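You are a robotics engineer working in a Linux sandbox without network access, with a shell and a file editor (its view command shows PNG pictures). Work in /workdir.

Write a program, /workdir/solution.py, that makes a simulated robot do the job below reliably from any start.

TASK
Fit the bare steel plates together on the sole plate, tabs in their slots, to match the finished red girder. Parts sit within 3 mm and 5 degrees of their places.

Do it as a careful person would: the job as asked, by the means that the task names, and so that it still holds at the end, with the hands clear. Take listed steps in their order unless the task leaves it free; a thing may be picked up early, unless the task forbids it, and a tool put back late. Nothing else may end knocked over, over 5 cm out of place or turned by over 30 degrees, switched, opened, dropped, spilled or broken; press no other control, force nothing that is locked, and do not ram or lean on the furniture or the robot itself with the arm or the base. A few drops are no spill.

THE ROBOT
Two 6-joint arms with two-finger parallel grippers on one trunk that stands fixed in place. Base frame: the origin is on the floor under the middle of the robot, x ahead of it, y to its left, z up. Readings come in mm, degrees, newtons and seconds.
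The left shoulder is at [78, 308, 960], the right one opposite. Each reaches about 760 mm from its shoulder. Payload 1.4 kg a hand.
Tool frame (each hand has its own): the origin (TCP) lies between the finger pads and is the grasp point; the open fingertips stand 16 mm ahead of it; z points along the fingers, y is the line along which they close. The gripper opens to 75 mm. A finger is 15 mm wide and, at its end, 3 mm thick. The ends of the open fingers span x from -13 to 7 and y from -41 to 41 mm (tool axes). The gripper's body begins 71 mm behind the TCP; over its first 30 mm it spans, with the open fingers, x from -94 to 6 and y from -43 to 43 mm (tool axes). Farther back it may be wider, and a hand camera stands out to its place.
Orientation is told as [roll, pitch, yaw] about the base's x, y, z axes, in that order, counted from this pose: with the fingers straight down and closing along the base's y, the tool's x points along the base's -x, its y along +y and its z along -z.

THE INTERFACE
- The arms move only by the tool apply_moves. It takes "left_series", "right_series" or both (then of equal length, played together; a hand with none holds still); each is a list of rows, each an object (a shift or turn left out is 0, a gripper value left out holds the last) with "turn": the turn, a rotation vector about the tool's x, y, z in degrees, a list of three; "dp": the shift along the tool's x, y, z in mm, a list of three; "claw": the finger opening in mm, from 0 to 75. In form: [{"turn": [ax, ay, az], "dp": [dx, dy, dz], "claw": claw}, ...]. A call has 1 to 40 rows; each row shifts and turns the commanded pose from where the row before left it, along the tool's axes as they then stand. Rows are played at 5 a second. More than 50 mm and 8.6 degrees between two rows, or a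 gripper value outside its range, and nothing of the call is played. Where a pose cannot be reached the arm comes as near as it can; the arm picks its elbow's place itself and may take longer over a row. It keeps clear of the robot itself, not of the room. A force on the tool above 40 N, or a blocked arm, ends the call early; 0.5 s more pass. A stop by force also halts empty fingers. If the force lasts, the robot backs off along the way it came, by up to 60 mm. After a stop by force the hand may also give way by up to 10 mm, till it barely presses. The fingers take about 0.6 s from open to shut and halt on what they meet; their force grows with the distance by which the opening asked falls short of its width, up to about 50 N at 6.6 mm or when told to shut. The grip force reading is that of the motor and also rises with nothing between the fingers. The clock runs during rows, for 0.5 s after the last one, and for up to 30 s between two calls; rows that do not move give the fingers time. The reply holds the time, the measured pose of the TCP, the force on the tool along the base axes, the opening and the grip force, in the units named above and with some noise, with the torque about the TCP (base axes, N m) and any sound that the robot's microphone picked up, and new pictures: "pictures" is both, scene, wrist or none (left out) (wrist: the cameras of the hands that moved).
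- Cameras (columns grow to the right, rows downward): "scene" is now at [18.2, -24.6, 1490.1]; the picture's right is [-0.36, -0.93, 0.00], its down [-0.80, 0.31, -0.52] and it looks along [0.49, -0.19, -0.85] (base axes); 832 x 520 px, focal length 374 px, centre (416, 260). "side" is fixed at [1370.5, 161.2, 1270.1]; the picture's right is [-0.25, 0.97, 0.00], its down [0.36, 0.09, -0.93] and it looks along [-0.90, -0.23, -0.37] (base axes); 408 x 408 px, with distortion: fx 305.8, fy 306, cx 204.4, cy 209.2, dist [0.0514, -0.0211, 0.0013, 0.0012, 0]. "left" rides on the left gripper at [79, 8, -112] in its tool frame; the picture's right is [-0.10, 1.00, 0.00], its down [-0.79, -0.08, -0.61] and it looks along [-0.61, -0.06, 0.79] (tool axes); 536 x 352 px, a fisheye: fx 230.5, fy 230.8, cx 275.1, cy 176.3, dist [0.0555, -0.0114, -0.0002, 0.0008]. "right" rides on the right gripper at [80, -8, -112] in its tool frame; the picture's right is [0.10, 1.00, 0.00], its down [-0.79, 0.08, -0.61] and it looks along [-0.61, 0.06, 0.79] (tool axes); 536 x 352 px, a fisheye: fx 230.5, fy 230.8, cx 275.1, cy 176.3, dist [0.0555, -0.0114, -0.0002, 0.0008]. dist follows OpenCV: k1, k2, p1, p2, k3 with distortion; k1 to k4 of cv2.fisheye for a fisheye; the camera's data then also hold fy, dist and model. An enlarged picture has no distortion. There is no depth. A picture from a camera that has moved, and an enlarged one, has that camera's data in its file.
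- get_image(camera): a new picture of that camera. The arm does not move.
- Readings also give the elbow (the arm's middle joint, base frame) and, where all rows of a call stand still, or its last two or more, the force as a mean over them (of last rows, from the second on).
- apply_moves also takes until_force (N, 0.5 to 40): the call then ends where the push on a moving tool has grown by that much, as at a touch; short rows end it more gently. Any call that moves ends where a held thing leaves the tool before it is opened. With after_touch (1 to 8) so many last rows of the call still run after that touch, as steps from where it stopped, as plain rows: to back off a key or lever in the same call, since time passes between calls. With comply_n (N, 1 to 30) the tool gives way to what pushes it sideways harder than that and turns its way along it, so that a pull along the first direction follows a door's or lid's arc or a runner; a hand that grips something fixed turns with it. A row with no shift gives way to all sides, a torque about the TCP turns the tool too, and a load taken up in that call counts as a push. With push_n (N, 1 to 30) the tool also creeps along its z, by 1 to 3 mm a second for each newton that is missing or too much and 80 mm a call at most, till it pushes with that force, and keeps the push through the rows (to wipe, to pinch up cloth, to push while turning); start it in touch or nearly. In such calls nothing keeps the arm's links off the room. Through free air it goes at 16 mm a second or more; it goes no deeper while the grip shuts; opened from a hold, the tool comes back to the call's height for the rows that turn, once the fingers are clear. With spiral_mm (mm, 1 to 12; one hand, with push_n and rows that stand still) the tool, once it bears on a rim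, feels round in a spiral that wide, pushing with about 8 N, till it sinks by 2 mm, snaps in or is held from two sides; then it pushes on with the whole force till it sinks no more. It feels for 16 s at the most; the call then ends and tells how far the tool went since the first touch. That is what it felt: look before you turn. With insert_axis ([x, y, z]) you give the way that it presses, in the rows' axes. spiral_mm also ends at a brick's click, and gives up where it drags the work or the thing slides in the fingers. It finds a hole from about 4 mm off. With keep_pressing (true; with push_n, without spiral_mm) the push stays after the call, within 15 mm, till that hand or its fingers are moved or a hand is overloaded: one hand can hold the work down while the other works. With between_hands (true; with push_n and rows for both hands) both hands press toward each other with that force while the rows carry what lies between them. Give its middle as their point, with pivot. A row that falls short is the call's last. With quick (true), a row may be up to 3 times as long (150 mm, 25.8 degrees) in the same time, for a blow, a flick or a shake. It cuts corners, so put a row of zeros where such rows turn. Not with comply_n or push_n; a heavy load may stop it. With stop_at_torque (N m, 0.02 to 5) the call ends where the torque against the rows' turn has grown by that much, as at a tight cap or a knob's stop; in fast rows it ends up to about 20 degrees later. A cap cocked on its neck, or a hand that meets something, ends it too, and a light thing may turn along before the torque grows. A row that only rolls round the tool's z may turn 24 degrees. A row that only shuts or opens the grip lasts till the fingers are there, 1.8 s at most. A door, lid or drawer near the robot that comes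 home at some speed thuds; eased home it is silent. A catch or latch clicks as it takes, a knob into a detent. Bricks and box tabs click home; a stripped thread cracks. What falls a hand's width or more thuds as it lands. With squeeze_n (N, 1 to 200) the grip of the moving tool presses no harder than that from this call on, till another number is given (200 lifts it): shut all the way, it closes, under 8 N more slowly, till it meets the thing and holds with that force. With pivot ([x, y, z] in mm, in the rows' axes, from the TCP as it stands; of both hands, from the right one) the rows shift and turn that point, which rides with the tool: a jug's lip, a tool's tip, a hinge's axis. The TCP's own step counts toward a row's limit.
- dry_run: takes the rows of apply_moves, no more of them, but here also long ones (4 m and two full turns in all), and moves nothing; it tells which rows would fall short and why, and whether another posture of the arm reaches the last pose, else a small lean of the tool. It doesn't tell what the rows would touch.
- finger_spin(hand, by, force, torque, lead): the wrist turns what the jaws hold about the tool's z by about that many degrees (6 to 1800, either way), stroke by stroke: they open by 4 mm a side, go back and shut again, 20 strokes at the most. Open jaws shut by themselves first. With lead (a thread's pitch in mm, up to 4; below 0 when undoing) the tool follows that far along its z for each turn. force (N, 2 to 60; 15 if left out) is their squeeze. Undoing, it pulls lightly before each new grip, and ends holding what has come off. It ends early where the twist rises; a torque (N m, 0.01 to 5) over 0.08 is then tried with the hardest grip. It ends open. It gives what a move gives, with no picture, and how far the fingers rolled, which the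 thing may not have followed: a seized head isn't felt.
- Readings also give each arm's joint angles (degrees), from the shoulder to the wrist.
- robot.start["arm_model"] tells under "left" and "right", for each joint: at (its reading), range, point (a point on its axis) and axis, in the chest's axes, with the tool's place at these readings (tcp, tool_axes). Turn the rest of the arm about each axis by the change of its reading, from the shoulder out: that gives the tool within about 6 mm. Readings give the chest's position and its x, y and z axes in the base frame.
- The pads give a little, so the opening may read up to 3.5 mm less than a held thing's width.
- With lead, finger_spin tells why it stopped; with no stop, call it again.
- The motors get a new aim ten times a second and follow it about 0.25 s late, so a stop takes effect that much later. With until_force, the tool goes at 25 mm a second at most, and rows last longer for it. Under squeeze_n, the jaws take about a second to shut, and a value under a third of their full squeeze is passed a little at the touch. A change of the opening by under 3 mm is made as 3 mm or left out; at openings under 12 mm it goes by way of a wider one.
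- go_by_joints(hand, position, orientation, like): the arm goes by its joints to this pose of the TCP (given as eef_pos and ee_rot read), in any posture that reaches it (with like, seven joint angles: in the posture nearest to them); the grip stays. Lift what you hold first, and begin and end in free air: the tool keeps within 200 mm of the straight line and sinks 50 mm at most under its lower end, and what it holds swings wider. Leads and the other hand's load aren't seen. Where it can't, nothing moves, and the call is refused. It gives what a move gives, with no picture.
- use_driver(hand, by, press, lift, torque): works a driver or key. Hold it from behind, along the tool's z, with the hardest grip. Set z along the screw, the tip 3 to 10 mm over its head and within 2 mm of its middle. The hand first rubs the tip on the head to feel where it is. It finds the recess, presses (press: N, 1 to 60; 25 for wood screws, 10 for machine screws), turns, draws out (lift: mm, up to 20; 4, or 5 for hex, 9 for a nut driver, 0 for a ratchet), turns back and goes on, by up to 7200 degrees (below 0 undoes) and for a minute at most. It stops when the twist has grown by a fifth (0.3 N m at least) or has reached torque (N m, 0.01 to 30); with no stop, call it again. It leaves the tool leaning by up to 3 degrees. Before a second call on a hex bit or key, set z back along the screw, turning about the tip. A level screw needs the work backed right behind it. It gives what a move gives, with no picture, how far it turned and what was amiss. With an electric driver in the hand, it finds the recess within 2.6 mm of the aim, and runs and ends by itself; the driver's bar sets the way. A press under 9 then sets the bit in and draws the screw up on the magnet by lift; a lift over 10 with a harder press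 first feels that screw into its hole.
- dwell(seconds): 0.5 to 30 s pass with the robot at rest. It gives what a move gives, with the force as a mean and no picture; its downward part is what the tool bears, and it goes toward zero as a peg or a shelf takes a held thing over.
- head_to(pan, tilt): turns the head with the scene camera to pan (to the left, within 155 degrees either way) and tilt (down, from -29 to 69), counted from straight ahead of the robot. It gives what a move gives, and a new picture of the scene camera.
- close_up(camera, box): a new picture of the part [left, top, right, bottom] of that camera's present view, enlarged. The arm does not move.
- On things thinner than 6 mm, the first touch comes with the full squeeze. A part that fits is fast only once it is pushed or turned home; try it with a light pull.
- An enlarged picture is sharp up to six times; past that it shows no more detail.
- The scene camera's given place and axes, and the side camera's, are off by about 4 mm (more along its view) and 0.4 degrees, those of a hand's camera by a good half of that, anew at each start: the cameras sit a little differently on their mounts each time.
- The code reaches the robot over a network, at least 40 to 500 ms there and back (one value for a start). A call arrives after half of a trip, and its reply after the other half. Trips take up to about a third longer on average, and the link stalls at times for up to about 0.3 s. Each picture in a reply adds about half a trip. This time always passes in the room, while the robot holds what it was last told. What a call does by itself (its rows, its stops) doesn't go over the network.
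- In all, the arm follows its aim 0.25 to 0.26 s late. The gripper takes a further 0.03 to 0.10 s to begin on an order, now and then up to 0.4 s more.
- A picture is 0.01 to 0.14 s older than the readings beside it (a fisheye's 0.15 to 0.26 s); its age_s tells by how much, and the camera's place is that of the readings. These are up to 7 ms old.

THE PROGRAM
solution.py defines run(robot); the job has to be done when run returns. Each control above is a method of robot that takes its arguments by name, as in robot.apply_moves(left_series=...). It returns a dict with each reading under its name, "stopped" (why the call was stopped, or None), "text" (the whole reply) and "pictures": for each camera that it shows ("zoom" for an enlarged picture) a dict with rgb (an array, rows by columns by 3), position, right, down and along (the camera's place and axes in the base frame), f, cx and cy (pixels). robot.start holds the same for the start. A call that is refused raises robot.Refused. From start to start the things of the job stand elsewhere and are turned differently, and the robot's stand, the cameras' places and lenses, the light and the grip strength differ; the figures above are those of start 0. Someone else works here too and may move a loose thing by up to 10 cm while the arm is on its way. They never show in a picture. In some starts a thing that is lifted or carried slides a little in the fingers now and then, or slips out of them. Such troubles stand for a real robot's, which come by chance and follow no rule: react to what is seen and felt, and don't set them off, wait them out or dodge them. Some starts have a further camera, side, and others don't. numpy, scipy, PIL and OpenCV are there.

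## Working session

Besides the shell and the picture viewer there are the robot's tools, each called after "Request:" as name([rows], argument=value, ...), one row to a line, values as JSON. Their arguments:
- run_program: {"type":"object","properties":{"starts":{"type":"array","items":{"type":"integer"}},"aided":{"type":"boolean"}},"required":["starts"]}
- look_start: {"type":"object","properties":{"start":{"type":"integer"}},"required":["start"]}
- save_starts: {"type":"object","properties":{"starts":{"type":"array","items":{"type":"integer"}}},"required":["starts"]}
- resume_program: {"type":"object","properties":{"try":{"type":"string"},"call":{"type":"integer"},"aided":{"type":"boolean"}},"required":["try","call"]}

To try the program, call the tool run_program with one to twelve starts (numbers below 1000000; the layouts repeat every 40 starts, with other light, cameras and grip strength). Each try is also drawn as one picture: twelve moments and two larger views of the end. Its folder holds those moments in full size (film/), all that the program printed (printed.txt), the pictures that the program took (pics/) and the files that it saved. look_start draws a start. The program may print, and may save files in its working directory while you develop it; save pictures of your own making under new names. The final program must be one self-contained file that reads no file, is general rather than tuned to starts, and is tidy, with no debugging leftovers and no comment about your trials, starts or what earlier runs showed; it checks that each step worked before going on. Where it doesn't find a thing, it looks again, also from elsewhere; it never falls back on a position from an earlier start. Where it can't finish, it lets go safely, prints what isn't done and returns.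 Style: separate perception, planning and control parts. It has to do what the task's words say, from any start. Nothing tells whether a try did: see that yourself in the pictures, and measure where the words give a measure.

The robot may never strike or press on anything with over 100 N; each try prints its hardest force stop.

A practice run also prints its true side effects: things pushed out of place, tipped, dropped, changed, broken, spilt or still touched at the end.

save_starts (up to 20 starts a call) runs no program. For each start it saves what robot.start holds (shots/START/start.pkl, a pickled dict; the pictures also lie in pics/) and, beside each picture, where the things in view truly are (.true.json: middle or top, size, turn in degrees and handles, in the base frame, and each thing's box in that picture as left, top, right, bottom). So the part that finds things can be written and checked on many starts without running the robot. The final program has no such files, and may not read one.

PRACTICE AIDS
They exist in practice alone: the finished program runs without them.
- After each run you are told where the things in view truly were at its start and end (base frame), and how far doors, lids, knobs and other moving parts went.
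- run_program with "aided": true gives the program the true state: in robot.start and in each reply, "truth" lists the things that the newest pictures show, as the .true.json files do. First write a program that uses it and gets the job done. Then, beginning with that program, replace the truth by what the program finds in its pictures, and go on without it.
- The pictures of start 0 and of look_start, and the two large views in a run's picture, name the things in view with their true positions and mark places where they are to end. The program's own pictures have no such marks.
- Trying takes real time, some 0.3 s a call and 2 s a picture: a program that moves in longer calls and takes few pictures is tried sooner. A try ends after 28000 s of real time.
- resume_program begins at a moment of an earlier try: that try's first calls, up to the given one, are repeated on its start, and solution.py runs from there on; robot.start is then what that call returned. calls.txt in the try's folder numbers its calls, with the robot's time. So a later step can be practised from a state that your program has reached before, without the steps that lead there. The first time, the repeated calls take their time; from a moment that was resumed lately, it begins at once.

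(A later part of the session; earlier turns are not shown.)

```bash
cd /workdir; cat src/20_vision.py
```

```text
# ---------------------------------------------------------------------------
# Perception: fitting model edges to pictures
# ---------------------------------------------------------------------------

DIRECTIONS = 12
GOOD_SUPPORT = 0.38


def edge_maps(image, spread):
    """For each of DIRECTIONS edge normals, how clear an edge lies near each pixel (0 to 1)."""
    dx, dy = cv2.Scharr(image, -1, 1, 0, scale=1 / 32), cv2.Scharr(image, -1, 0, 1, scale=1 / 32)
    xx, xy, yy = (dx * dx).mean(2), (dx * dy).mean(2), (dy * dy).mean(2)
    strength = np.sqrt(xx + yy)
    ridge = np.maximum(strength - 0.8 * cv2.blur(strength, (7, 7)), 0)
    clarity = ridge ** 2 / (ridge ** 2 + 3.0)
    norm = np.hypot(xx - yy, 2 * xy) + 1e-6
    cos2, sin2 = (xx - yy) / norm, 2 * xy / norm
    disc = cv2.getStructuringElement(cv2.MORPH_ELLIPSE, (2 * spread + 1, 2 * spread + 1))
    maps = []
    for angle in np.arange(DIRECTIONS) * 2 * np.pi / DIRECTIONS:
        agreement = np.clip((cos2 * float(np.cos(angle)) + sin2 * float(np.sin(angle)) - 0.75) / 0.2, 0, 1)
        maps.append(cv2.blur(cv2.dilate(clarity * agreement, disc), (3, 3)))
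    return np.array(maps)


def direction_bins(normals):
    return np.round(np.arctan2(normals[..., 1], normals[..., 0]) * DIRECTIONS / np.pi).astype(int) % DIRECTIONS


def camera_pose(picture):
    axes = np.array([picture["right"], picture["down"], picture["along"]], float).T
    return pose(picture["position"], Rotation.from_matrix(axes).as_rotvec(degrees=True))


class View:
    """A picture together with the frame of the camera that took it."""

    def __init__(self, picture, camera):
        self.camera = camera
        self.image = cv2.GaussianBlur(np.asarray(picture["rgb"], np.float32), (0, 0), 0.7)
        self.size = np.array(self.image.shape[1::-1])
        self.focal = np.array([picture["f"], picture.get("fy", picture["f"])], float)
        self.centre = np.array([picture["cx"], picture["cy"]]) - 0.5
        self.fisheye = np.array(picture["dist"]) if picture.get("model") == "fisheye" else None
        self.usable = np.zeros(self.image.shape[:2], np.uint8)
        self.usable[3:-3, 3:-3] = 1
        if self.fisheye is not None:
            rows, columns = np.indices(self.usable.shape)
            self.usable[np.hypot(columns - self.centre[0], rows - self.centre[1]) > 0.47 * self.size[0]] = 0

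    def pixels(self, points):
        """Projects points that are given in the camera's frame."""
        if self.fisheye is None:
            return points[..., :2] / np.maximum(points[..., 2:], 1e-3) * self.focal + self.centre
        radius = np.maximum(np.hypot(points[..., 0], points[..., 1]), 1e-9)
        angle = np.arctan2(radius, points[..., 2])
        bent = angle * np.polyval([*self.fisheye[::-1], 1], np.minimum(angle, 1.6) ** 2)
        return points[..., :2] * (bent / radius)[..., None] * self.focal + self.centre

    def project(self, points):
        return self.pixels(apply(inverse(self.camera.world), points))

    def shows(self, pixels):
        cells = np.clip(np.round(pixels), 0, self.size - 1).astype(int)
        return self.usable[cells[..., 1], cells[..., 0]] > 0

    def box_around(self, points):
        """The part of the picture that shows these points, or None if it shows too little of them."""
        pixels = np.clip(self.project(points), 0, self.size)
        return np.r_[pixels.min(0), pixels.max(0)].astype(int).tolist() if np.ptp(pixels, axis=0).min() > 16 else None

    def hull_mask(self, pixels):
        hull = cv2.convexHull(np.clip(np.round(pixels), -1e4, 1e4).astype(np.int32))
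        return cv2.fillConvexPoly(np.zeros_like(self.usable), hull, 1)

    def mask_out(self, points):
        """Leaves out the part of the picture that the hull of these points covers."""
        self.usable[self.hull_mask(self.project(points)) > 0] = 0

    def colours(self, pixels):
        pixels = pixels.astype(np.float32)
        return cv2.remap(self.image, pixels[..., 0], pixels[..., 1], cv2.INTER_CUBIC, borderMode=cv2.BORDER_REPLICATE)


class Blockers:
    """The solids of some bodies, which may hide points from a camera."""

    SKIN = 0.2

    def __init__(self, bodies):
        solid = [body for body in bodies if body.shape.prisms]
        self.prisms = [prism for body in solid for prism in body.shape.prisms]
        self.into = np.linalg.inv(np.concatenate([np.zeros((0, 4, 4))] + [body.world @ body.shape.frames for body in solid]))
        self.low = np.reshape([prism.low + self.SKIN for prism in self.prisms], (-1, 3, 1))
        self.high = np.reshape([prism.high - self.SKIN for prism in self.prisms], (-1, 3, 1))

    def hide(self, eye, points):
        starts = self.into[:, :3, :3] @ points.T + self.into[:, :3, 3:]
        rays = self.into[:, :3, :3] @ (eye - points).T + 1e-9
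        first, second = (self.low - starts) / rays, (self.high - starts) / rays
        enter = np.maximum(np.minimum(first, second).max(1), 0)
        leave = np.minimum(np.maximum(first, second).min(1), 1)
        hidden = np.zeros(len(points), bool)
        for i in np.flatnonzero((enter < leave).any(1)):
            crossing = (enter[i] < leave[i]) & ~hidden
            if not self.prisms[i].is_box:
                shares = np.linspace(enter[i, crossing], leave[i, crossing], 14)[..., None]
                probes = starts[i].T[crossing] + shares * rays[i].T[crossing]
                crossing[crossing] = (self.prisms[i].outline_distance(probes) < -0.3).any(0)
            hidden |= crossing
        return hidden


class Contour:
    """The edge points of one body that a view should show, and the picture's edges near them."""

    def __init__(self, view, body, blockers, spacing=4.0):
        self.view, self.body = view, body
        shape = body.shape
        relative = inverse(view.camera.world) @ body.world
        facing = np.einsum("nfk,nk->nf", shape.normals, inverse(relative)[:3, 3] - shape.points) > 0
        index = np.flatnonzero(facing.any(1))
        pixels = view.pixels(apply(relative, shape.points[index]))
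        along = view.pixels(apply(relative, shape.points[index] + shape.tangents[index])) - pixels
        stride = 2 ** np.clip(np.round(np.log2(spacing / (np.linalg.norm(along, axis=1) + 1e-6))), 0, 8)
        keep = view.shows(pixels) & (shape.order[index] % stride == 0) & (stride <= 8 * spacing)
        index, pixels, along = index[keep], pixels[keep], unit(along[keep])
        normals = np.c_[-along[:, 1], along[:, 0]]
        beyond = view.pixels(apply(relative, shape.points[index, None] + shape.spans[index])) - pixels[:, None]
        sliver = (facing[index] & (np.abs(np.einsum("nfk,nk->nf", beyond, normals)) < 2.0)).any(1)
        keep = ~(sliver & facing[index].all(1))
        keep[keep] = ~blockers.hide(view.camera.world[:3, 3], apply(body.world, shape.points[index[keep]]))
        self.points, self.normals = shape.points[index[keep]], normals[keep]
        self.trust = np.where(sliver[keep], 0.4, 1.0)
        self.levels = self.merits = None

    def pixels(self):
        return self.view.project(apply(self.body.world, self.points))

    def find_edges(self, reach):
        """Notes the clearest edges of the picture within reach pixels across each point."""
        steps = np.arange(-reach - 1.5, reach + 1.75, 0.5)
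        pixels = self.pixels()
        line = pixels[:, None] + steps[:, None] * self.normals[:, None]
        aside = self.normals[:, None, ::-1] * (1.3, -1.3)
        profile = sum(self.view.colours(line + side * aside) for side in (-1, 0, 1)) / 3
        slope = np.sqrt(((profile[:, 3:] - profile[:, :-3]) ** 2).mean(2)) / 1.5
        before, here, after = slope[:, :-2], slope[:, 1:-1], slope[:, 2:]
        peaks = np.where((here > before) & (here >= after) & (here > 1.8), here, 0)
        shift = (steps[1:-4] + 0.75) + 0.25 * (after - before) / np.maximum(2 * here - before - after, 1e-3)
        best = np.argsort(-peaks, axis=1)[:, :4]
        strength = np.take_along_axis(peaks, best, 1)
        self.levels = (pixels * self.normals).sum(1)[:, None] + np.take_along_axis(shift * (peaks > 0), best, 1)
        self.merits = strength ** 2 / (strength ** 2 + 12.0)

    def match(self, tolerance):
        """Each point's distance to its likeliest edge in pixels, and how well the two agree (0 to 1)."""
        gaps = self.levels - (self.pixels() * self.normals).sum(1)[:, None]
        agreement = self.merits / (1 + (gaps / tolerance) ** 2) ** 2
        best = agreement.argmax(1)[:, None]
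        return np.take_along_axis(gaps, best, 1)[:, 0], np.take_along_axis(agreement, best, 1)[:, 0]

    def jacobian(self, nodes):
        """How each point moves across its edge as each of the nodes shifts and turns."""
        points = apply(self.body.world, self.points)
        nudged = self.view.project(points[:, None] + 0.01 * np.eye(3)) - self.view.project(points)[:, None]
        slope = np.einsum("nak,nk->na", nudged, self.normals) / 0.01
        columns = []
        for node in nodes:
            sign = int(self.body.rides_on(node)) - int(self.view.camera.rides_on(node))
            local = sign * slope @ node.world[:3, :3]
            columns += [local, np.radians(np.cross(apply(inverse(node.world), points), local))]
        return np.hstack(columns)


def contours_of(views, bodies, blockers, spacing=4.0):
    blockers = Blockers(blockers)
    found = [Contour(view, body, blockers, spacing) for view in views for body in bodies]
    return [contour for contour in found if len(contour.points)]


def search(view, bodies, blockers, node, moves, spread=2):
    """Tries the moves (poses) on a frame, and makes the one that lays the bodies' edges best on the picture's."""
    contours = contours_of([view], bodies, blockers, spacing=6)
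    if not contours:
        return
    points = np.vstack([apply(inverse(node.world) @ contour.body.world, contour.points) for contour in contours])
    bins = direction_bins(np.vstack([contour.normals for contour in contours]))
    stride = len(points) // 400 + 1
    points, bins = points[::stride].astype(np.float32), bins[::stride]
    into = inverse(view.camera.world) @ node.world @ (np.linalg.inv(moves) if view.camera.rides_on(node) else moves)
    maps = edge_maps(view.image, spread)
    maps[:, view.usable == 0] = maps.mean()
    scores = []
    for batch in np.array_split(into.astype(np.float32), len(into) // 500 + 1):
        pixels = view.pixels(points @ np.swapaxes(batch[:, :3, :3], 1, 2) + batch[:, None, :3, 3])
        cells = np.clip(np.round(pixels), 0, view.size - 1).astype(int)
        scores.append(maps[bins, cells[..., 1], cells[..., 0]].mean(1))
    node.local = node.local @ moves[np.argmax(np.concatenate(scores))]


class Fit:
    """Moves frames until the bodies' edges lie on those of the pictures.

    doubts maps each frame that may move to the standard deviations of its six
    coordinates; they count from expected, or else from where the frame is now.
    """

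    def __init__(self, views, bodies, blockers, doubts, reaches=(8, 4, 2), expected=None):
        self.nodes = list(doubts)
        self.expected = [(expected or {}).get(node, node.local) for node in self.nodes]
        self.stiffness = np.array([doubts[node] for node in self.nodes], float).ravel() ** -2
        self.information = np.diag(self.stiffness)
        for stage, reach in enumerate(reaches):
            if stage in (0, len(reaches) - 1):
                self.contours = contours_of(views, bodies, blockers)
            for contour in self.contours:
                contour.find_edges(reach + 1)
            if self.nodes and self.contours:
                jacobian = np.vstack([contour.jacobian(self.nodes) for contour in self.contours])
                for share in (0.9, 0.8, 0.7, 0.6, 0.5):
                    self.improve(jacobian, reach * share)

    def improve(self, jacobian, tolerance):
        gaps, weights = np.hstack([contour.match(tolerance) for contour in self.contours])
        weights = weights * np.hstack([contour.trust for contour in self.contours]) / tolerance ** 2
        strain = np.hstack([offset(node.local, start) for node, start in zip(self.nodes, self.expected)])
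        self.information = jacobian.T @ (jacobian * weights[:, None]) + np.diag(self.stiffness)
        step = np.linalg.solve(self.information, jacobian.T @ (weights * gaps) + self.stiffness * strain)
        for node, move in zip(self.nodes, step.reshape(-1, 6)):
            node.local = node.local @ pose(move[:3], move[3:])

    def chosen(self, bodies, view):
        return [contour for contour in self.contours
                if (bodies is None or contour.body in bodies) and view in (None, contour.view)]

    def count(self, bodies=None, view=None):
        return sum(float(contour.trust.sum()) for contour in self.chosen(bodies, view))

    def support(self, bodies=None, view=None):
        """The share of the edge points, of some bodies or in one view if named, that lie on an edge."""
        hits = sum(float((contour.match(1.6)[1] * contour.trust).sum()) for contour in self.chosen(bodies, view))
        return hits / (self.count(bodies, view) + 3.0)
```

```bash
cd /workdir; cat src/25_scene.py src/35_hand_eye.py src/40_kin.py
```

```text
class Scene:
    """What is known of the bench: its outline, the sole plate, the fixtures and the loose plates."""

    def __init__(self, outline, sole, fixtures, plates):
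        self.outline, self.sole, self.fixtures, self.plates = outline, sole, fixtures, plates
        self.bench_height = sole.local[2, 3]

    def bodies(self, *left_out):
        return [body for body in (self.sole, *self.fixtures, *self.plates) if body not in left_out]

    def landmarks(self, support=None):
        """A support with all that stands on it, or else all that is on the bench."""
        supports = [support] if support else [self.sole, *self.fixtures]
        return [body for body in self.bodies() if any(body.rides_on(support) for support in supports)]


# ---------------------------------------------------------------------------
# Perception: the hand cameras
# ---------------------------------------------------------------------------

FINGER_BOX = [185, 70, 365, 250]
LOAD_BOX = [195, 20, 355, 180]


def calibrate_mount(view, opening):
    """Shifts a hand camera on its mount until the fingertips are where it sees them."""
    fingers = [Node(fingertips(opening), parent=view.camera.parent)]
    given = view.camera.local
    search(view, fingers, [], view.camera, poses(lattice((6, 7, 7, 0, 0, 0), 1)), spread=3)
    fit = Fit([view], fingers, [], {view.camera: (3, 3, 3, 0.05, 0.05, 0.2)}, (8, 5, 3, 2), {view.camera: given})
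    return fit.support()


def mask_fingers(view, opening):
    tool, half = view.camera.parent.world, opening / 2
    for side in (1, -1):
        for corners in ([(7, -1, 16), (7, 4.5, 16), (-26, -1, 0), (7, 9.5, -12)],
                        [(-26, -1, 0), (7, 9.5, -12), (-94, -2, -50), (7, 30, -46), (7, 30, -70), (7, -2, -70)]):
            view.mask_out(apply(tool, (np.array(corners) + (0, half, 0)) * (1, side, 1)))
    view.mask_out(apply(tool, [(6, y, z) for y in (-50, 50) for z in (-62, -140)]))


def mask_other_hand(view, tool, opening):
    spheres = hand_spheres(opening)
    for part in (spheres[spheres[:, 0] < 10], spheres[spheres[:, 0] > 10]):
        box = part[:, None, :3] + (part[:, None, 3:] + 1) * np.vstack([np.eye(3), -np.eye(3)])
        view.mask_out(apply(tool, box.reshape(-1, 3)))


def locate_hand(view, landmarks, bodies, swing, shift=0):
    """Moves the hand's frame to where its camera sees the landmarks from, searching by so many degrees and millimetres."""
    hand, mount = view.camera.parent, view.camera.local
    still = [body for body in bodies if not body.rides_on(hand)]
    if shift:
        spans, steps = (shift, shift, shift, swing, swing, swing), (8, 8, 8, 1.5, 1.5, 3)
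        search(view, still, bodies, hand, mount @ poses(lattice(spans, steps)) @ inverse(mount), spread=4)
    if swing:
        turns = poses(lattice((0, 0, 0, swing, swing, swing), (1, 1, 1, 0.7, 0.7, 1.4)))
        search(view, still, bodies, hand, mount @ turns @ inverse(mount))
    return Fit([view], landmarks, bodies, {hand: (8, 8, 8, 3, 3, 3)}, (6, 4, 3, 2))


def locate_load(views, plate, bodies):
    """Finds how a plate sits in the fingers, searching for it if it has slid; gives the views' mean support."""
    def fit(doubt):
        result = Fit(views, [plate], bodies, {plate: doubt}, (5, 3, 2))
        return [result.support(view=view) for view in views if result.count(view=view) > 25]

    def slides(span, step):
        pads = pose((0, 0, 8))
        return inverse(plate.local) @ pads @ poses(lattice((span, 0, span, 0, span, 0), step)) @ inverse(pads) @ plate.local

    before = plate.local
    trials = [(fit((2, 1, 2, 1, 2, 1)), plate.local)]
    for view in views[::-1]:
        if min(max(trials, key=lambda trial: sum(trial[0]))[0], default=0) < 0.5:
            plate.local = before
            search(view, [plate], bodies, plate, slides(21, 1.5), spread=3)
            search(view, [plate], bodies, plate, slides(3, 0.5))
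            trials.append((fit((2, 1, 2, 1, 2, 1)), plate.local))
    supports, plate.local = max(trials, key=lambda trial: sum(trial[0]) + 0.08 * (trial is trials[0]))
    DBG('   inhand',offset(before,plate.local),[np.round(t[0],2).tolist() for t in trials])
    return np.mean(supports) if supports else 0.0


# ---------------------------------------------------------------------------
# Planning: kinematics
# ---------------------------------------------------------------------------

MOVING_JOINTS = [0, 1, 3, 4, 5, 6]


class Kinematics:
    """One arm: a base turn, three parallel joints, a wrist swing and a roll."""

    def __init__(self, start, side):
        model = start["arm_model"][side]
        chest = np.eye(4)
        chest[:3, :3], chest[:3, 3] = np.array(start["chest axes"]).T, start["chest position"]
        self.at = np.array(model["at"], float)[MOVING_JOINTS]
        self.limits = np.array(model["range"], float)[MOVING_JOINTS]
        self.points = apply(chest, np.array(model["point"])[MOVING_JOINTS])
        self.axes = unit(np.array(model["axis"])[MOVING_JOINTS] @ chest[:3, :3].T)
        turn = Rotation.from_matrix(np.array(model["tool_axes"]).T).as_rotvec(degrees=True)
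        self.tool = chest @ pose(model["tcp"], turn)
        wrist = self.points[5] + self.axes[5] * ((self.points[4] - self.points[5]) @ self.axes[5])
        self.wrist = apply(inverse(self.tool), wrist)
        self.base = np.r_[self.points[0, :2], self.points[1, 2]]
        self.shoulder = np.linalg.norm(self.points[1] - self.base)
        self.upper, self.fore, self.link = np.linalg.norm(np.diff([*self.points[1:4], wrist], axis=0), axis=1)
        swing_axis = np.cross(wrist - self.points[3], self.axes[1])
        self.signs = np.sign([self.axes[0, 2], 1, 1, 1, self.axes[4] @ swing_axis, self.axes[5] @ self.tool[:3, 2]])
        self.zero = self.at - self.signs * self.angles(self.tool)[0]
        self.limits[2, 0] = self.zero[2] + 8

    def angles(self, tools):
        """Geometric joint angles with the elbow up, and the reach that is left in millimetres."""
        ahead = tools[..., :3, 2]
        wrist = tools[..., :3, 3] + tools[..., :3, :3] @ self.wrist - self.base
        radial = unit(wrist * (1, 1, 0))
        normal = np.cross(UP, radial)
        swing = (ahead * normal).sum(-1)
        link = unit(ahead - swing[..., None] * normal)
        target = wrist - self.link * link
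        out, up = (target * radial).sum(-1) - self.shoulder, target[..., 2]
        span = np.hypot(out, up)
        bend = np.arccos(np.clip((span ** 2 - self.upper ** 2 - self.fore ** 2) / (2 * self.upper * self.fore), -1, 1))
        lean = np.arctan2(out, up) - np.arctan2(self.fore * np.sin(bend), self.upper + self.fore * np.cos(bend))
        pitch = np.pi - np.arctan2((link * radial).sum(-1), -link[..., 2]) - lean - bend
        back = np.cross(normal, link)
        roll = np.arctan2(-(back * tools[..., :3, 1]).sum(-1), (back * tools[..., :3, 0]).sum(-1))
        angles = [np.arctan2(radial[..., 1], radial[..., 0]), lean, bend, pitch, np.arcsin(np.clip(swing, -1, 1)), roll]
        return np.degrees(np.stack(angles, -1)), self.upper + self.fore - span

    def joints(self, tools):
        return self.zero + self.signs * self.angles(tools)[0]

    def slack(self, tools, offsets=0.0):
        """Roughly how many millimetres the tool could still move before the arm is straight or at a limit."""
        angles, spare = self.angles(tools)
        joints = self.zero + self.signs * angles - offsets
        room = np.minimum(joints - self.limits[:, 0], self.limits[:, 1] - joints)
        return np.minimum((room * (3, 3, 1.5, 2.5, 2, 2)).min(-1), spare)

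    def forward(self, joints):
        """The tool's pose, and its twist in tool axes for a degree of each joint."""
        moved, lines = np.eye(4), []
        for point, axis, angle in zip(self.points, self.axes, joints - self.at):
            lines.append((apply(moved, point), moved[:3, :3] @ axis))
            moved = moved @ pose(point, axis * angle) @ pose(-point)
        tool = moved @ self.tool
        columns = [np.r_[np.radians(np.cross(axis, tool[:3, 3] - point)) @ tool[:3, :3], axis @ tool[:3, :3]]
                   for point, axis in lines]
        return tool, np.array(columns).T


class Calibration:
    """A Kalman filter for where the tool truly is at given joint readings.

    Its state is an offset for each joint, a shift of the arm's base and a twist of the tool.
    """

    SPREAD = np.array([1.5, 1.5, 1.5, 2.5, 2.5, 2.5, 8, 8, 6, 1.5, 1.5, 1.5, 0.4, 0.4, 0.4])
    NOISE = np.diag([0.1, 0.1, 0.1, 0.02, 0.02, 0.02]) ** 2

    def __init__(self, kinematics):
        self.kinematics = kinematics
        self.state, self.covariance = np.zeros(len(self.SPREAD)), np.diag(self.SPREAD ** 2)
        self.last_joints = np.zeros(6)

    def ideal(self, tools):
        return pose(-self.state[6:9]) @ tools @ inverse(pose(self.state[9:12], self.state[12:]))

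    def joints(self, tools):
        return self.kinematics.joints(self.ideal(tools)) - self.state[:6]

    def slack(self, tools):
        return self.kinematics.slack(self.ideal(tools), self.state[:6])

    def tool(self, joints):
        ideal = self.kinematics.forward(joints + self.state[:6])[0]
        return pose(self.state[6:9]) @ ideal @ pose(self.state[9:12], self.state[12:])

    def learn(self, joints, seen):
        travel = min(np.linalg.norm(joints - self.last_joints) / 60, 1)
        self.covariance += np.diag((self.SPREAD * (0.06 + 0.15 * travel)) ** 2)
        tool, jacobian = self.kinematics.forward(joints + self.state[:6])
        design = np.hstack([jacobian, np.vstack([tool[:3, :3].T, np.zeros((3, 3))]), np.eye(6)])
        gain = self.covariance @ design.T @ np.linalg.inv(design @ self.covariance @ design.T + self.NOISE)
        for _ in range(2):
            self.state += gain @ offset(self.tool(joints), seen)
        self.covariance -= gain @ design @ self.covariance
        self.last_joints = joints
```

```bash
cd /workdir; cat src/60_arm.py src/80_job.py
```

```text
# ---------------------------------------------------------------------------
# Control: one soft arm
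# ---------------------------------------------------------------------------

JOINT_STIFFNESS = 1000 * np.radians([80, 80, 80, 10, 10, 10])  # N mm for a degree
JOINT_PLAY = np.array([0.2, 0.28, 0.1, 0.1, 0.12, 0.1])  # degrees that friction holds a joint back
ROW_SECONDS = 0.2
ROWS_PER_CALL = 40
ZERO = np.zeros(3)


def rest(count):
    return [{"dp": [0.0, 0.0, 0.0]}] * count


class Arm:
    """Drives the tool to true poses, allowing for the joints' give, friction and offsets."""

    def __init__(self, robot, side):
        self.robot, self.side, self.reply = robot, side, robot.start
        self.kinematics = Kinematics(robot.start, side)
        self.calibration = Calibration(self.kinematics)
        self.hand = Node(local=self.read())
        self.camera = Node(local=inverse(self.read()) @ camera_pose(robot.start["pictures"][side]), parent=self.hand)
        self.lens = self.camera.local[:3, 3]
        outward = np.sign(self.kinematics.base[1])
        self.home = fingertips_at(self.kinematics.base + (175, 165 * outward, 10), -12 * outward, 30)
        self.load, self.is_shut = None, False
        self.restart_from(self.read())

    def restart_from(self, command):
        self.command, self.aim = command, self.kinematics.joints(command)
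        self.heading, self.trim, self.give = np.zeros((3, 6))

    def read(self):
        turn = Rotation.from_euler("xyz", self.reply[self.side + "_ee_rot"], degrees=True)
        return pose(self.reply[self.side + "_eef_pos"], turn.as_rotvec(degrees=True)) @ FINGERS_DOWN

    @property
    def joints(self):
        return self.kinematics.joints(self.read())

    @property
    def opening(self):
        return self.reply[self.side + "_width"]

    def take_reply(self, reply):
        self.reply = reply
        self.hand.local = self.calibration.tool(self.joints)

    def play(self, rows):
        for first in range(0, len(rows), ROWS_PER_CALL):
            self.take_reply(self.robot.apply_moves(**{self.side + "_series": rows[first:first + ROWS_PER_CALL]}))
            if self.reply["stopped"] or any("out of reach" in key for key in self.reply):
                self.restart_from(self.read())
                raise Trouble(self.reply["stopped"] or f"the {self.side} arm fell short of a pose")

    def deflection(self, joints, force, point):
        """How far the joints give when they bear the load and exert a force at a point of the tool frame."""
        tool, jacobian = self.kinematics.forward(joints + self.calibration.state[:6])
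        efforts = [(force, point)]
        if self.load:
            efforts.append((UP * NEWTONS[self.load.shape], apply(self.load.local, self.load.shape.middle)))
        torque = np.zeros(6)
        for effort, place in efforts:
            effort = effort @ tool[:3, :3]
            torque += np.degrees(effort @ jacobian[:3]) + np.cross(place, effort) @ jacobian[3:]
        return torque / JOINT_STIFFNESS

    def row_to(self, aim, give, effort=0.0):
        """The row that takes the joints to aim while they give by so much, effort of which is for a force."""
        self.heading = np.clip(self.heading + (aim + give - self.aim - self.give + effort / 2) / 0.1, -1, 1)
        self.aim, self.give = aim, give
        joints = np.clip(aim + give + self.trim + JOINT_PLAY * self.heading, *self.kinematics.limits.T)
        command = self.kinematics.forward(joints)[0]
        step, self.command = offset(self.command, command), command
        return {"dp": step[:3].tolist(), "turn": step[3:].tolist()}

    def rows_along(self, aims, force=ZERO, point=ZERO):
        """Rows through these joint readings, over the first few of which the force builds up."""
        before = self.give - self.deflection(self.aim, force, point)
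        effort = self.deflection(self.aim, force, point) - self.deflection(self.aim, ZERO, ZERO)
        ramp = int(np.abs(before / (1, 1, 1, 2, 2, 2)).max() / 0.5) + 1
        aims = list(aims) + [aims[-1]] * (ramp - len(aims))
        return [self.row_to(aim, self.deflection(aim, force, point) + before * max(0, 1 - (i + 1) / ramp), effort)
                for i, aim in enumerate(aims)]

    def rows_toward(self, goal, speed, force=ZERO, point=ZERO):
        """Rows along the straight line to a true pose, at speed in millimetres a second."""
        start = self.calibration.tool(self.aim)
        shares = np.linspace(0, 1, int(travel(start, goal) / (speed * ROW_SECONDS)) + 2)[1:]
        return self.rows_along([self.calibration.joints(between(start, goal, share)) for share in shares], force, point)

    def move(self, *goals, speed=50, force=ZERO, point=ZERO):
        self.play([row for goal in goals for row in self.rows_toward(goal, speed, force, point)] + rest(2))

    def follow(self, route):
        """Goes through the joint readings of a route, with a gentle start and stop."""
        corners = [self.aim, *route]
        path = np.vstack([np.linspace(first, second, 9) for first, second in zip(corners, corners[1:])])
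        tools = [self.kinematics.forward(joints)[0] for joints in path]
        lengths = np.cumsum([0] + [travel(first, second) + 1e-6 for first, second in zip(tools, tools[1:])])
        phase = np.linspace(0, 1, int(lengths[-1] / 20) + 3)[1:]
        stops = lengths[-1] * (phase - (0.55 * np.sin(2 * np.pi * phase) + 0.15 * np.sin(4 * np.pi * phase)) / (2 * np.pi))
        self.give, self.trim = self.give + self.trim, np.zeros(6)
        self.play(self.rows_along(np.array([np.interp(stops, lengths, column) for column in path.T]).T) + rest(3))

    def accept_position(self):
        """Takes the joints' readings as the aim that the present command achieves."""
        self.trim = np.clip(self.trim + self.aim - self.joints, -1.5, 1.5)
        self.aim = self.joints

    def relax(self):
        """Stops pushing and bearing, so that the hand stays put when the fingers open."""
        self.load = None
        self.aim, self.give, self.trim = self.joints, self.aim + self.give + self.trim - self.joints, np.zeros(6)
        rows = self.rows_along([self.aim])
        self.heading = np.zeros(6)
        self.play(rows + [self.row_to(self.aim, self.give)])

    def grip(self, opening):
        self.is_shut = opening == 0
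        self.play([{"claw": float(opening)}] + rest(1))

    def go_home_by_joints(self):
        """Goes from free air to the home pose, before anything is known of the bench."""
        self.restart_from(self.home)
        orientation = Rotation.from_matrix((self.home @ FINGERS_DOWN)[:3, :3]).as_euler("xyz", degrees=True)
        try:
            self.take_reply(self.robot.go_by_joints(hand=self.side, position=self.home[:3, 3].tolist(),
                                                    orientation=orientation.tolist(), like=np.insert(self.aim, 2, 0).tolist()))
        except self.robot.Refused:
            self.restart_from(self.read())
            self.follow([self.kinematics.joints(self.home)])

    def view(self, box=None):
        """A new picture of the hand's camera, or of the part of it in the box, once the arm has stopped swaying."""
        for _ in range(3):
            reply = self.robot.close_up(camera=self.side, box=box) if box else self.robot.get_image(camera=self.side)
            picture = reply["pictures"]["zoom" if box else self.side]
            if np.linalg.norm(apply(self.read(), self.lens) - picture["position"]) < 1:
                break
            self.play(rest(5))
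        return View(picture, self.camera)


# ---------------------------------------------------------------------------
# The job
# ---------------------------------------------------------------------------

ATTEMPTS = 5


class Job:
    """Surveys the bench, brings the sole plate within reach and fits the plates in order."""

    def __init__(self, robot):
        self.arms = {side: Arm(robot, side) for side in ("left", "right")}
        self.surveyor = Surveyor(robot)
        self.scene = self.planner = self.sites = None
        self.workers = {}
        self.fitted = {}

    def prepare(self):
        for arm in self.arms.values():
            arm.go_home_by_joints()
        self.scene = self.surveyor.survey()
        self.workers = {side: Worker(arm, self.scene) for side, arm in self.arms.items()}
        self.planner = TransferPlanner(self.scene, {side: arm.calibration for side, arm in self.arms.items()})
        for worker in self.workers.values():
            self.persist(worker.calibrate)

    def persist(self, step, *arguments):
        """Does a step; after a trouble it clears the hands, looks at the bench anew and tries again."""
        for attempt in range(ATTEMPTS):
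            try:
                if attempt:
                    self.take_stock()
                return step(*arguments)
            except Trouble as trouble:
                print(f"Trouble: {trouble}.")
        raise Trouble("a step failed too often")

    def take_stock(self):
        for worker in self.workers.values():
            worker.withdraw()
        busy = [arm.load for arm in self.arms.values()] + list(self.fitted.values())
        for body in self.surveyor.update(self.scene, [plate for plate in self.scene.plates if plate not in busy]):
            raise Trouble(f"the {body.shape.name} is not to be found")

    def employ(self, side):
        """The worker of this side and the other one, who goes home first."""
        other = self.workers["left" if side == "right" else "right"]
        other.go_home()
        return self.workers[side], other

    def bring_sole_within_reach(self):
        self.sites = self.sites or SitePlanner(self.planner)
        for _ in range(8):
            stroke = self.sites.next_stroke()
            if stroke is None:
                break
            DBG('===== stroke',stroke.side,stroke.point,stroke.relief,desc(stroke.grasp.tool),twist(stroke.path[-1]))
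            worker, _ = self.employ(stroke.side)
            worker.pull(stroke)
            worker.go_home()
            if self.surveyor.update(self.scene, []):
                raise Trouble("the sole plate is not to be found")
        self.scene.sole.local = self.sites.better_way_round()

    def fill(self, index):
        """Carries a plate to the place with this index, by way of the bench if it needs another grasp."""
        shape, place = PLACES[index]
        plates = [plate for plate in self.scene.plates if plate.shape is shape and plate not in self.fitted.values()]
        for _ in range(4):
            for plate in plates:
                if plate.parent is self.scene.sole and is_seated(plate, place):
                    self.fitted[index] = plate
                    return
            holder = next((worker for worker in self.workers.values() if worker.arm.load), None)
            if holder:
                transfer = self.planner.onward_transfer(holder.arm.load, holder.arm.side, holder.grasp, place)
            else:
                transfer = self.planner.next_transfer(plates, [later for like, later in PLACES[index:] if like is shape])
            DBG('=====',shape.name,transfer.side,desc(transfer.grasp.tool),transfer.grasp.width,'sole' if transfer.target.parent else twist(transfer.target.local))
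            worker, watcher = self.employ(transfer.side)
            if not holder:
                worker.pick(transfer.plate, transfer.grasp)
            Insertion(worker, watcher, transfer.target).run()
        raise Trouble(f"the {shape.name} did not get to its place")

    def build(self):
        self.prepare()
        self.persist(self.bring_sole_within_reach)
        for index in range(len(PLACES)):
            self.persist(self.fill, index)

    def leave(self):
        """Puts back what the hands still hold and takes them clear of the work."""
        for worker, other in itertools.permutations(self.workers.values()):
            for _ in range(3):
                try:
                    worker.withdraw()
                    if worker.arm.load:
                        Insertion(worker, other, worker.source).run()
                except (Trouble, worker.arm.robot.Refused) as trouble:
                    print(f"Trouble: {trouble}.")


def run(robot):
    job = Job(robot)
    try:
        job.build()
    except (Trouble, robot.Refused) as trouble:
        print(f"Stopping: {trouble}.")
    job.leave()
    missing = [shape.name for index, (shape, _) in enumerate(PLACES) if index not in job.fitted]
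    print("Not fitted: " + ", ".join(missing) + "." if missing else "The girder is complete.")
```

```bash
cd /workdir; cat src/70_work.py
```

```text
# ---------------------------------------------------------------------------
# Control: one arm at work
# ---------------------------------------------------------------------------

FINGERTIP = np.array([0.0, 0.0, 14.0])


class Worker:
    """Moves an arm about the scene by what its camera sees, and takes hold of things."""

    def __init__(self, arm, scene):
        self.arm, self.scene = arm, scene
        self.at_home = True
        self.grasp = self.source = self.home_view = None

    def go(self, goal):
        arm = self.arm
        self.at_home, self.home_view = False, None
        arm.follow(plan_route(arm.calibration, arm.calibration.tool(arm.aim), goal, hand_spheres(arm.opening, arm.load),
                              self.scene.bodies(arm.load), self.scene.bench_height))

    def go_home(self):
        if not self.at_home:
            self.go(self.arm.calibration.tool(self.arm.kinematics.joints(self.arm.home)))
            self.at_home = True

    def view(self, box=None):
        view = self.arm.view(box)
        mask_fingers(view, self.arm.opening)
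        return view

    def look(self, support, swing=0):
        """Finds the hand's true pose from a picture of a support and what stands on it."""
        arm, view = self.arm, self.view()
        self.check_grip()
        expected = arm.hand.local
        for turn, shift in ((swing, 0), (swing + 3, 0), (swing + 3, 8)):
            if locate_hand(view, self.scene.landmarks(support), self.scene.bodies(), turn, shift).support() > GOOD_SUPPORT:
                arm.calibration.learn(arm.joints, arm.hand.local)
                return view
            arm.hand.local = expected
        raise Trouble(f"the {arm.side} hand's camera does not show the {support.shape.name if support else 'bench'} where it was")

    def calibrate(self):
        """Finds the camera's place on the hand, and the joints' offsets with the arm bent and stretched."""
        arm = self.arm
        shoulder, sole = arm.kinematics.base, self.scene.sole.local[:3, 3]
        way = unit((sole - shoulder) * (1, 1, 0))
        for distance, height, tilt in ((340, 175, 15), (540, 150, 30)):
            point = np.r_[(shoulder + distance * way)[:2], sole[2] + height]
            self.go(above(arm.calibration, fingertips_at(point, np.degrees(np.arctan2(way[1], way[0])), tilt), 10))
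            if tilt < 20:
                given = arm.camera.local
                if calibrate_mount(arm.view(FINGER_BOX), arm.opening) < 0.5:
                    arm.camera.local = given
            self.look(None, swing=8)
        self.go_home()

    def watch(self, points, support, other_arm):
        """An enlarged picture of the points from the home pose, with the camera located by the support, or None."""
        hand, bodies = self.arm.hand, self.scene.bodies()
        if self.home_view is None:
            self.home_view = self.view()
            mask_other_hand(self.home_view, other_arm.hand.local, other_arm.opening)
            locate_hand(self.home_view, self.scene.landmarks(), bodies, 4)
        box = self.home_view.box_around(points)
        if box is None:
            return None
        view, landmarks, mount = self.view(box), self.scene.landmarks(support), self.arm.camera.local
        mask_other_hand(view, other_arm.hand.local, other_arm.opening)
        before = hand.local
        search(view, landmarks, bodies, hand, mount @ poses(lattice((0, 0, 0, 1, 1, 0), 0.08)) @ inverse(mount))
        fit = Fit([view], landmarks, bodies, {hand: (3, 3, 3, 0.5, 0.5, 0.5)}, (6, 4, 2))
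        DBG(view.n,'  watch',box,offset(before,hand.local),'%.2f'%fit.support(),int(fit.count()))
        if fit.support() > GOOD_SUPPORT and fit.count() > 60:
            return view
        hand.local = before
        return None

    def settle(self, goal, support, tolerance, tries=4):
        """Corrects the tool's place until the camera finds it near enough to the goal."""
        for attempt in range(tries):
            self.look(support)
            self.arm.accept_position()
            miss = goal[:3, 3] - self.arm.hand.local[:3, 3]
            if np.linalg.norm(miss * (1, 1, 0.5)) < tolerance or attempt == tries - 1:
                return
            self.arm.move(goal)

    def fits(self, grasp):
        return abs(self.arm.opening - grasp.width) < 3

    def check_grip(self):
        if self.grasp and not self.fits(self.grasp):
            raise Trouble(f"the {self.arm.side} hand has no hold of the plate")

    def take_hold(self, body, grasp):
        """Lowers the open fingers around a body and shuts them."""
        arm, scene = self.arm, self.scene
        support = body if body is scene.sole else body.parent
        arm.grip(grasp.opening)
        self.go(above(arm.calibration, body.world @ grasp.tool, 55))
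        view = self.look(support, swing=5)
        if body is not support:
            doubt = (2, 1, 0.1, 0.5, 0.1, 1) if support else (3, 3, 0.1, 0.5, 0.1, 3)
            fit = Fit([view], [body], scene.bodies(), {body: doubt})
            DBG('   seen %.2f'%fit.support(),int(fit.count()))
            if fit.support() < 0.3:
                raise Trouble(f"the {body.shape.name} is not where it was")
        tool = body.world @ grasp.tool
        depth = body.shape.high[2] - apply(grasp.tool, FINGERTIP)[2]
        tight = grasp.opening - grasp.width < 8
        near = raised(tool, depth + 8)
        arm.accept_position()
        for _ in range(4):
            arm.move(near)
            self.settle(near, support, 1.3 if tight else (grasp.opening - grasp.width) / 6)
            arm.move(tool, speed=20 if tight else 30)
            self.look(support)
            self.close_in(tool, UP if tight else 1)
            if arm.hand.local[2, 3] - tool[2, 3] < min(depth + 1, 5):
                arm.grip(0)
                if self.fits(grasp):
                    self.grasp = grasp
                    return self.look(support)
                arm.grip(grasp.opening)
        grasp.cost += 3
        raise Trouble(f"the fingers do not get around the {body.shape.name}")

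    def close_in(self, goal, axes):
        """Makes up, along the base's axes with these weights, for what the joints' friction held the tool back."""
        arm = self.arm
        for _ in range(2):
            miss = (goal - arm.hand.local)[:3, 3] * axes
            if np.linalg.norm(miss) > 1.5:
                arm.accept_position()
                arm.move(pose(miss) @ arm.hand.local)

    def pick(self, plate, grasp):
        arm = self.arm
        view = self.take_hold(plate, grasp)
        Fit([view], [plate], self.scene.bodies(), {plate: (1, 1, 0.1, 2, 0.1, 1)})
        self.source = Node(local=plate.local, parent=plate.parent)
        plate.hang_on(arm.hand)
        DBG('   grasp dev',offset(inverse(grasp.tool),plate.local))
        arm.load = plate
        arm.accept_position()
        arm.move(arm.hand.local, raised(arm.hand.local, RACK_LIFT), speed=25)
        self.check_grip()

    def let_go(self):
        """Opens the fingers without disturbing what they hold, and lifts them clear."""
        arm, opening = self.arm, self.grasp.opening
        arm.relax()
        self.grasp = None
        arm.grip(opening)
        arm.move(raised(arm.hand.local, 15), above(arm.calibration, arm.hand.local, 38), speed=30)

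    def pull(self, stroke):
        """Slides the sole plate by a stroke, steering by where the hand has got to."""
        arm, sole = self.arm, self.scene.sole
        goal = apply(stroke.path[-1], stroke.point)
        self.take_hold(sole, stroke.grasp)
        arm.accept_position()
        tool = inverse(sole.local) @ arm.hand.local
        remaining, stalls = np.inf, 0
        while stalls < 3:
            way = goal - apply(sole.local, stroke.point)
            stalls += np.linalg.norm(way) > remaining - 1
            remaining = np.linalg.norm(way)
            DBG('   pull',twist(sole.local),way)
            if remaining < 1.5:
                break
            site, rows, length = sole.local, [], min(remaining + stalls, 35)
            for _ in range(count := int(length / 6) + 1):
                shift, turn, force = slide(stroke.point, unit(way) @ site[:3, :3], stroke.relief)
                site = site @ pose(shift * length / count, turn * length / count)
                rows += arm.rows_toward(site @ tool, 70, site[:3, :3] @ force, FINGERTIP)
            arm.play(rows + rest(1))
            self.check_grip()
            site = arm.hand.local @ inverse(tool)
            sole.local = level_pose(*apply(site, stroke.point)[:2], sole.local[2, 3], yaw_of(site)) @ pose(np.negative(stroke.point))
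        self.let_go()

    def withdraw(self):
        """Gets the hand clear after a trouble, with the plate if it still holds one."""
        arm = self.arm
        if arm.load and not self.fits(self.grasp):
            arm.load.parent, arm.load.local = self.source.parent, self.source.local
            arm.relax()
        if self.at_home:
            return
        if not arm.load:
            self.grasp = None
            arm.relax()
            if arm.is_shut:
                arm.grip(min(max(arm.opening + 5, 13), 75))
        height = PLUMB_LIFT[arm.load.shape] + 20 if arm.load else 35
        arm.move(raised(arm.hand.local, 15), above(arm.calibration, arm.hand.local, height), speed=30)
        self.go_home()


# ---------------------------------------------------------------------------
# Control: setting a plate into its slots
# ---------------------------------------------------------------------------

MOUTH = {WEB: 9, STIFFENER: 31.3, FLANGE: 5.4, END_PLATE: 9, CLEAT: 5.4, GUSSET: 19.1}
LAP_TOP = {STIFFENER: 64, GUSSET: 52}
TOUCH = 2.0  # newtons


class Insertion:
    """Brings the plate in a worker's hand to a target, while the other hand's camera watches from the side.

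    Heights count from the target: at top the plate enters the notch of the plate that it crosses,
    and at mouth its own tabs or notch begin to guide it.
    """

    def __init__(self, worker, watcher, target):
        self.worker, self.watcher, self.target = worker, watcher, target
        self.arm, self.scene, self.plate, self.support = worker.arm, worker.scene, worker.arm.load, target.parent
        shape = self.plate.shape
        self.top = self.mouth = RAIL_HEIGHT if self.support and self.support.shape in STOCK else 0
        self.outward = 0
        if self.support is self.scene.sole:
            self.top, self.mouth = LAP_TOP.get(shape, MOUTH[shape]), MOUTH[shape]
            self.outward = np.sign(target.local[:3, 3] @ target.local[:3, 1]) * (shape is END_PLATE)

    def tool_for(self, x=0.0, y=0.0, z=0.0, turn=ZERO):
        return self.target.world @ pose((x, y, z), turn) @ inverse(self.plate.local)

    def miss(self):
        self.worker.look(self.support)
        DBG('   miss',offset(self.target.world, self.plate.world))
        return offset(self.target.world, self.plate.world)

    def rows(self, goal, press, push=ZERO):
        """Rows to a goal while the plate's foot presses down and pushes along the target's axes."""
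        force = self.target.world[:3, :3] @ push - UP * press
        return self.arm.rows_toward(goal, 25, force, self.plate.local[:3, 3])

    def side_views(self):
        around = np.vstack([self.plate.corners(18), apply(self.target.world, lattice((60, 60, 0), 60) - UP * 25)])
        view = self.watcher.watch(around, self.support, self.arm)
        return [view] if view else []

    def measure_load(self, swing=0):
        views = [self.worker.look(self.support, swing), self.worker.view(LOAD_BOX), *self.side_views()]
        if locate_load(views, self.plate, self.scene.bodies()) < 0.3:
            raise Trouble(f"the {self.plate.shape.name} is not clearly seen in the fingers")
        if self.arm.calibration.slack(np.array([self.tool_for(), self.tool_for(z=self.mouth + 3)])).min() < -1:
            raise Trouble(f"the {self.plate.shape.name} cannot reach its place as it is held")

    def swing(self):
        """How far the plate has to swing in its own plane for the arm to lift it over the plate that it crosses."""
        angles = (0, 6, -6, 12, -12, 18, -18) if self.top > self.mouth else (0,)
        return max(angles, key=lambda angle: min(8, self.arm.calibration.slack(self.tool_for(z=self.top + 8, turn=(0, angle, 0)))))

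    def run(self):
        over = self.tool_for(y=self.outward * 28, z=self.top + 7, turn=(0, self.swing(), 0))
        self.worker.go(above(self.arm.calibration, over, 22))
        self.measure_load(swing=5)
        self.arm.accept_position()
        for attempt in range(5):
            if self.lower(attempt > 0) and self.engage() and self.seat():
                return self.release()
            self.arm.move(raised(self.arm.hand.local, 4), speed=25)
        raise Trouble(f"the {self.plate.shape.name} does not go into its slots")

    def lower(self, measure_again):
        """Lines the plate up over the target and lowers it to the mouth of its slots."""
        swing = self.swing()

        def hover():
            return self.tool_for(y=self.outward * 5, z=self.top + 6 + abs(swing) / 3, turn=(0, swing, 0))

        self.arm.move(hover(), speed=30)
        if measure_again:
            self.measure_load()
        self.worker.settle(hover(), self.support, 1.7 if self.mouth else 4)
        if self.top > self.mouth:
            self.arm.move(self.tool_for(z=self.top - 10, turn=(0, swing * 0.6, 0)), speed=25)
            if self.miss()[2] > self.top - 4:
                return False
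            self.arm.move(self.tool_for(z=self.mouth + 6), speed=25)
            if abs(self.miss()[0]) > 1.5:
                self.arm.accept_position()
                self.arm.move(self.tool_for(z=self.mouth + 5), speed=25)
        rows = self.rows(self.tool_for(z=self.mouth + 4), 0) + self.rows(self.tool_for(z=self.mouth - 2.5), 0) + rest(1)
        self.arm.play(rows + self.rows(self.tool_for(z=self.mouth - 2.5), TOUCH if self.mouth else 0.5) + rest(1))
        return True

    def engage(self):
        """Nudges the plate toward its slots, pressing lightly, until it drops in."""
        if not self.mouth:
            return True
        for nudge in range(5):
            miss = self.miss()
            if abs(miss[0]) > 4 or abs(miss[1]) > 5:
                return False
            if miss[2] < self.mouth - 2.5:
                return True
            if nudge == 4:
                return False
            push = -unit(miss[:3] * (0.5, 1, 0)) * (0.9 + 0.3 * nudge)
            rows = self.rows(self.tool_for(z=self.mouth - 1), TOUCH, push / 2)
            for share, press, yaw in ((1, TOUCH, 0), (1, TOUCH, 1), (1, TOUCH, -1), (0, 2 * TOUCH, 0.7), (0, 2 * TOUCH, 0)):
                rows += self.rows(self.tool_for(z=self.mouth - 1, turn=(0, 0, yaw - miss[5] / 2)), press, push * share)
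            self.arm.play(rows + rest(1))

    def seat(self):
        """Presses the plate home, rocking it if it binds."""
        if not self.mouth:
            return self.miss()[2] < 2
        for attempt in range(4):
            rock = np.array([(1, 0, 1), (-1, 1, -1), (0, -1, 0)]) * (1 + attempt / 2) if attempt else []
            self.arm.play([row for turn in (*rock, ZERO) for row in self.rows(self.tool_for(turn=turn), TOUCH + attempt)] + rest(1))
            miss = self.miss()
            if np.abs(miss[:2]).max() > 3.5:
                return False
            if miss[2] + abs(np.radians(miss[4])) * self.plate.shape.high[0] / 2 < 1.6 + 0.3 * attempt:
                return True
        return False

    def release(self):
        """Lets go of the plate and checks that it stays at the target."""
        plate, place = self.plate, self.target.local
        plate.parent, plate.local = self.support, place
        self.worker.let_go()
        views = [self.worker.look(self.support), *self.side_views()]
        fit = Fit(views, [plate], self.scene.bodies(), {plate: (1.5, 1.5, 1.5, 3, 1.5, 3)})
        DBG('RESULT',plate.shape.name,offset(place,plate.local),['%.2f'%fit.support(view=v) for v in views])
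        if fit.support() < GOOD_SUPPORT or (self.support is self.scene.sole and not is_seated(plate, place)):
            raise Trouble(f"the {plate.shape.name} did not stay in its place")
```

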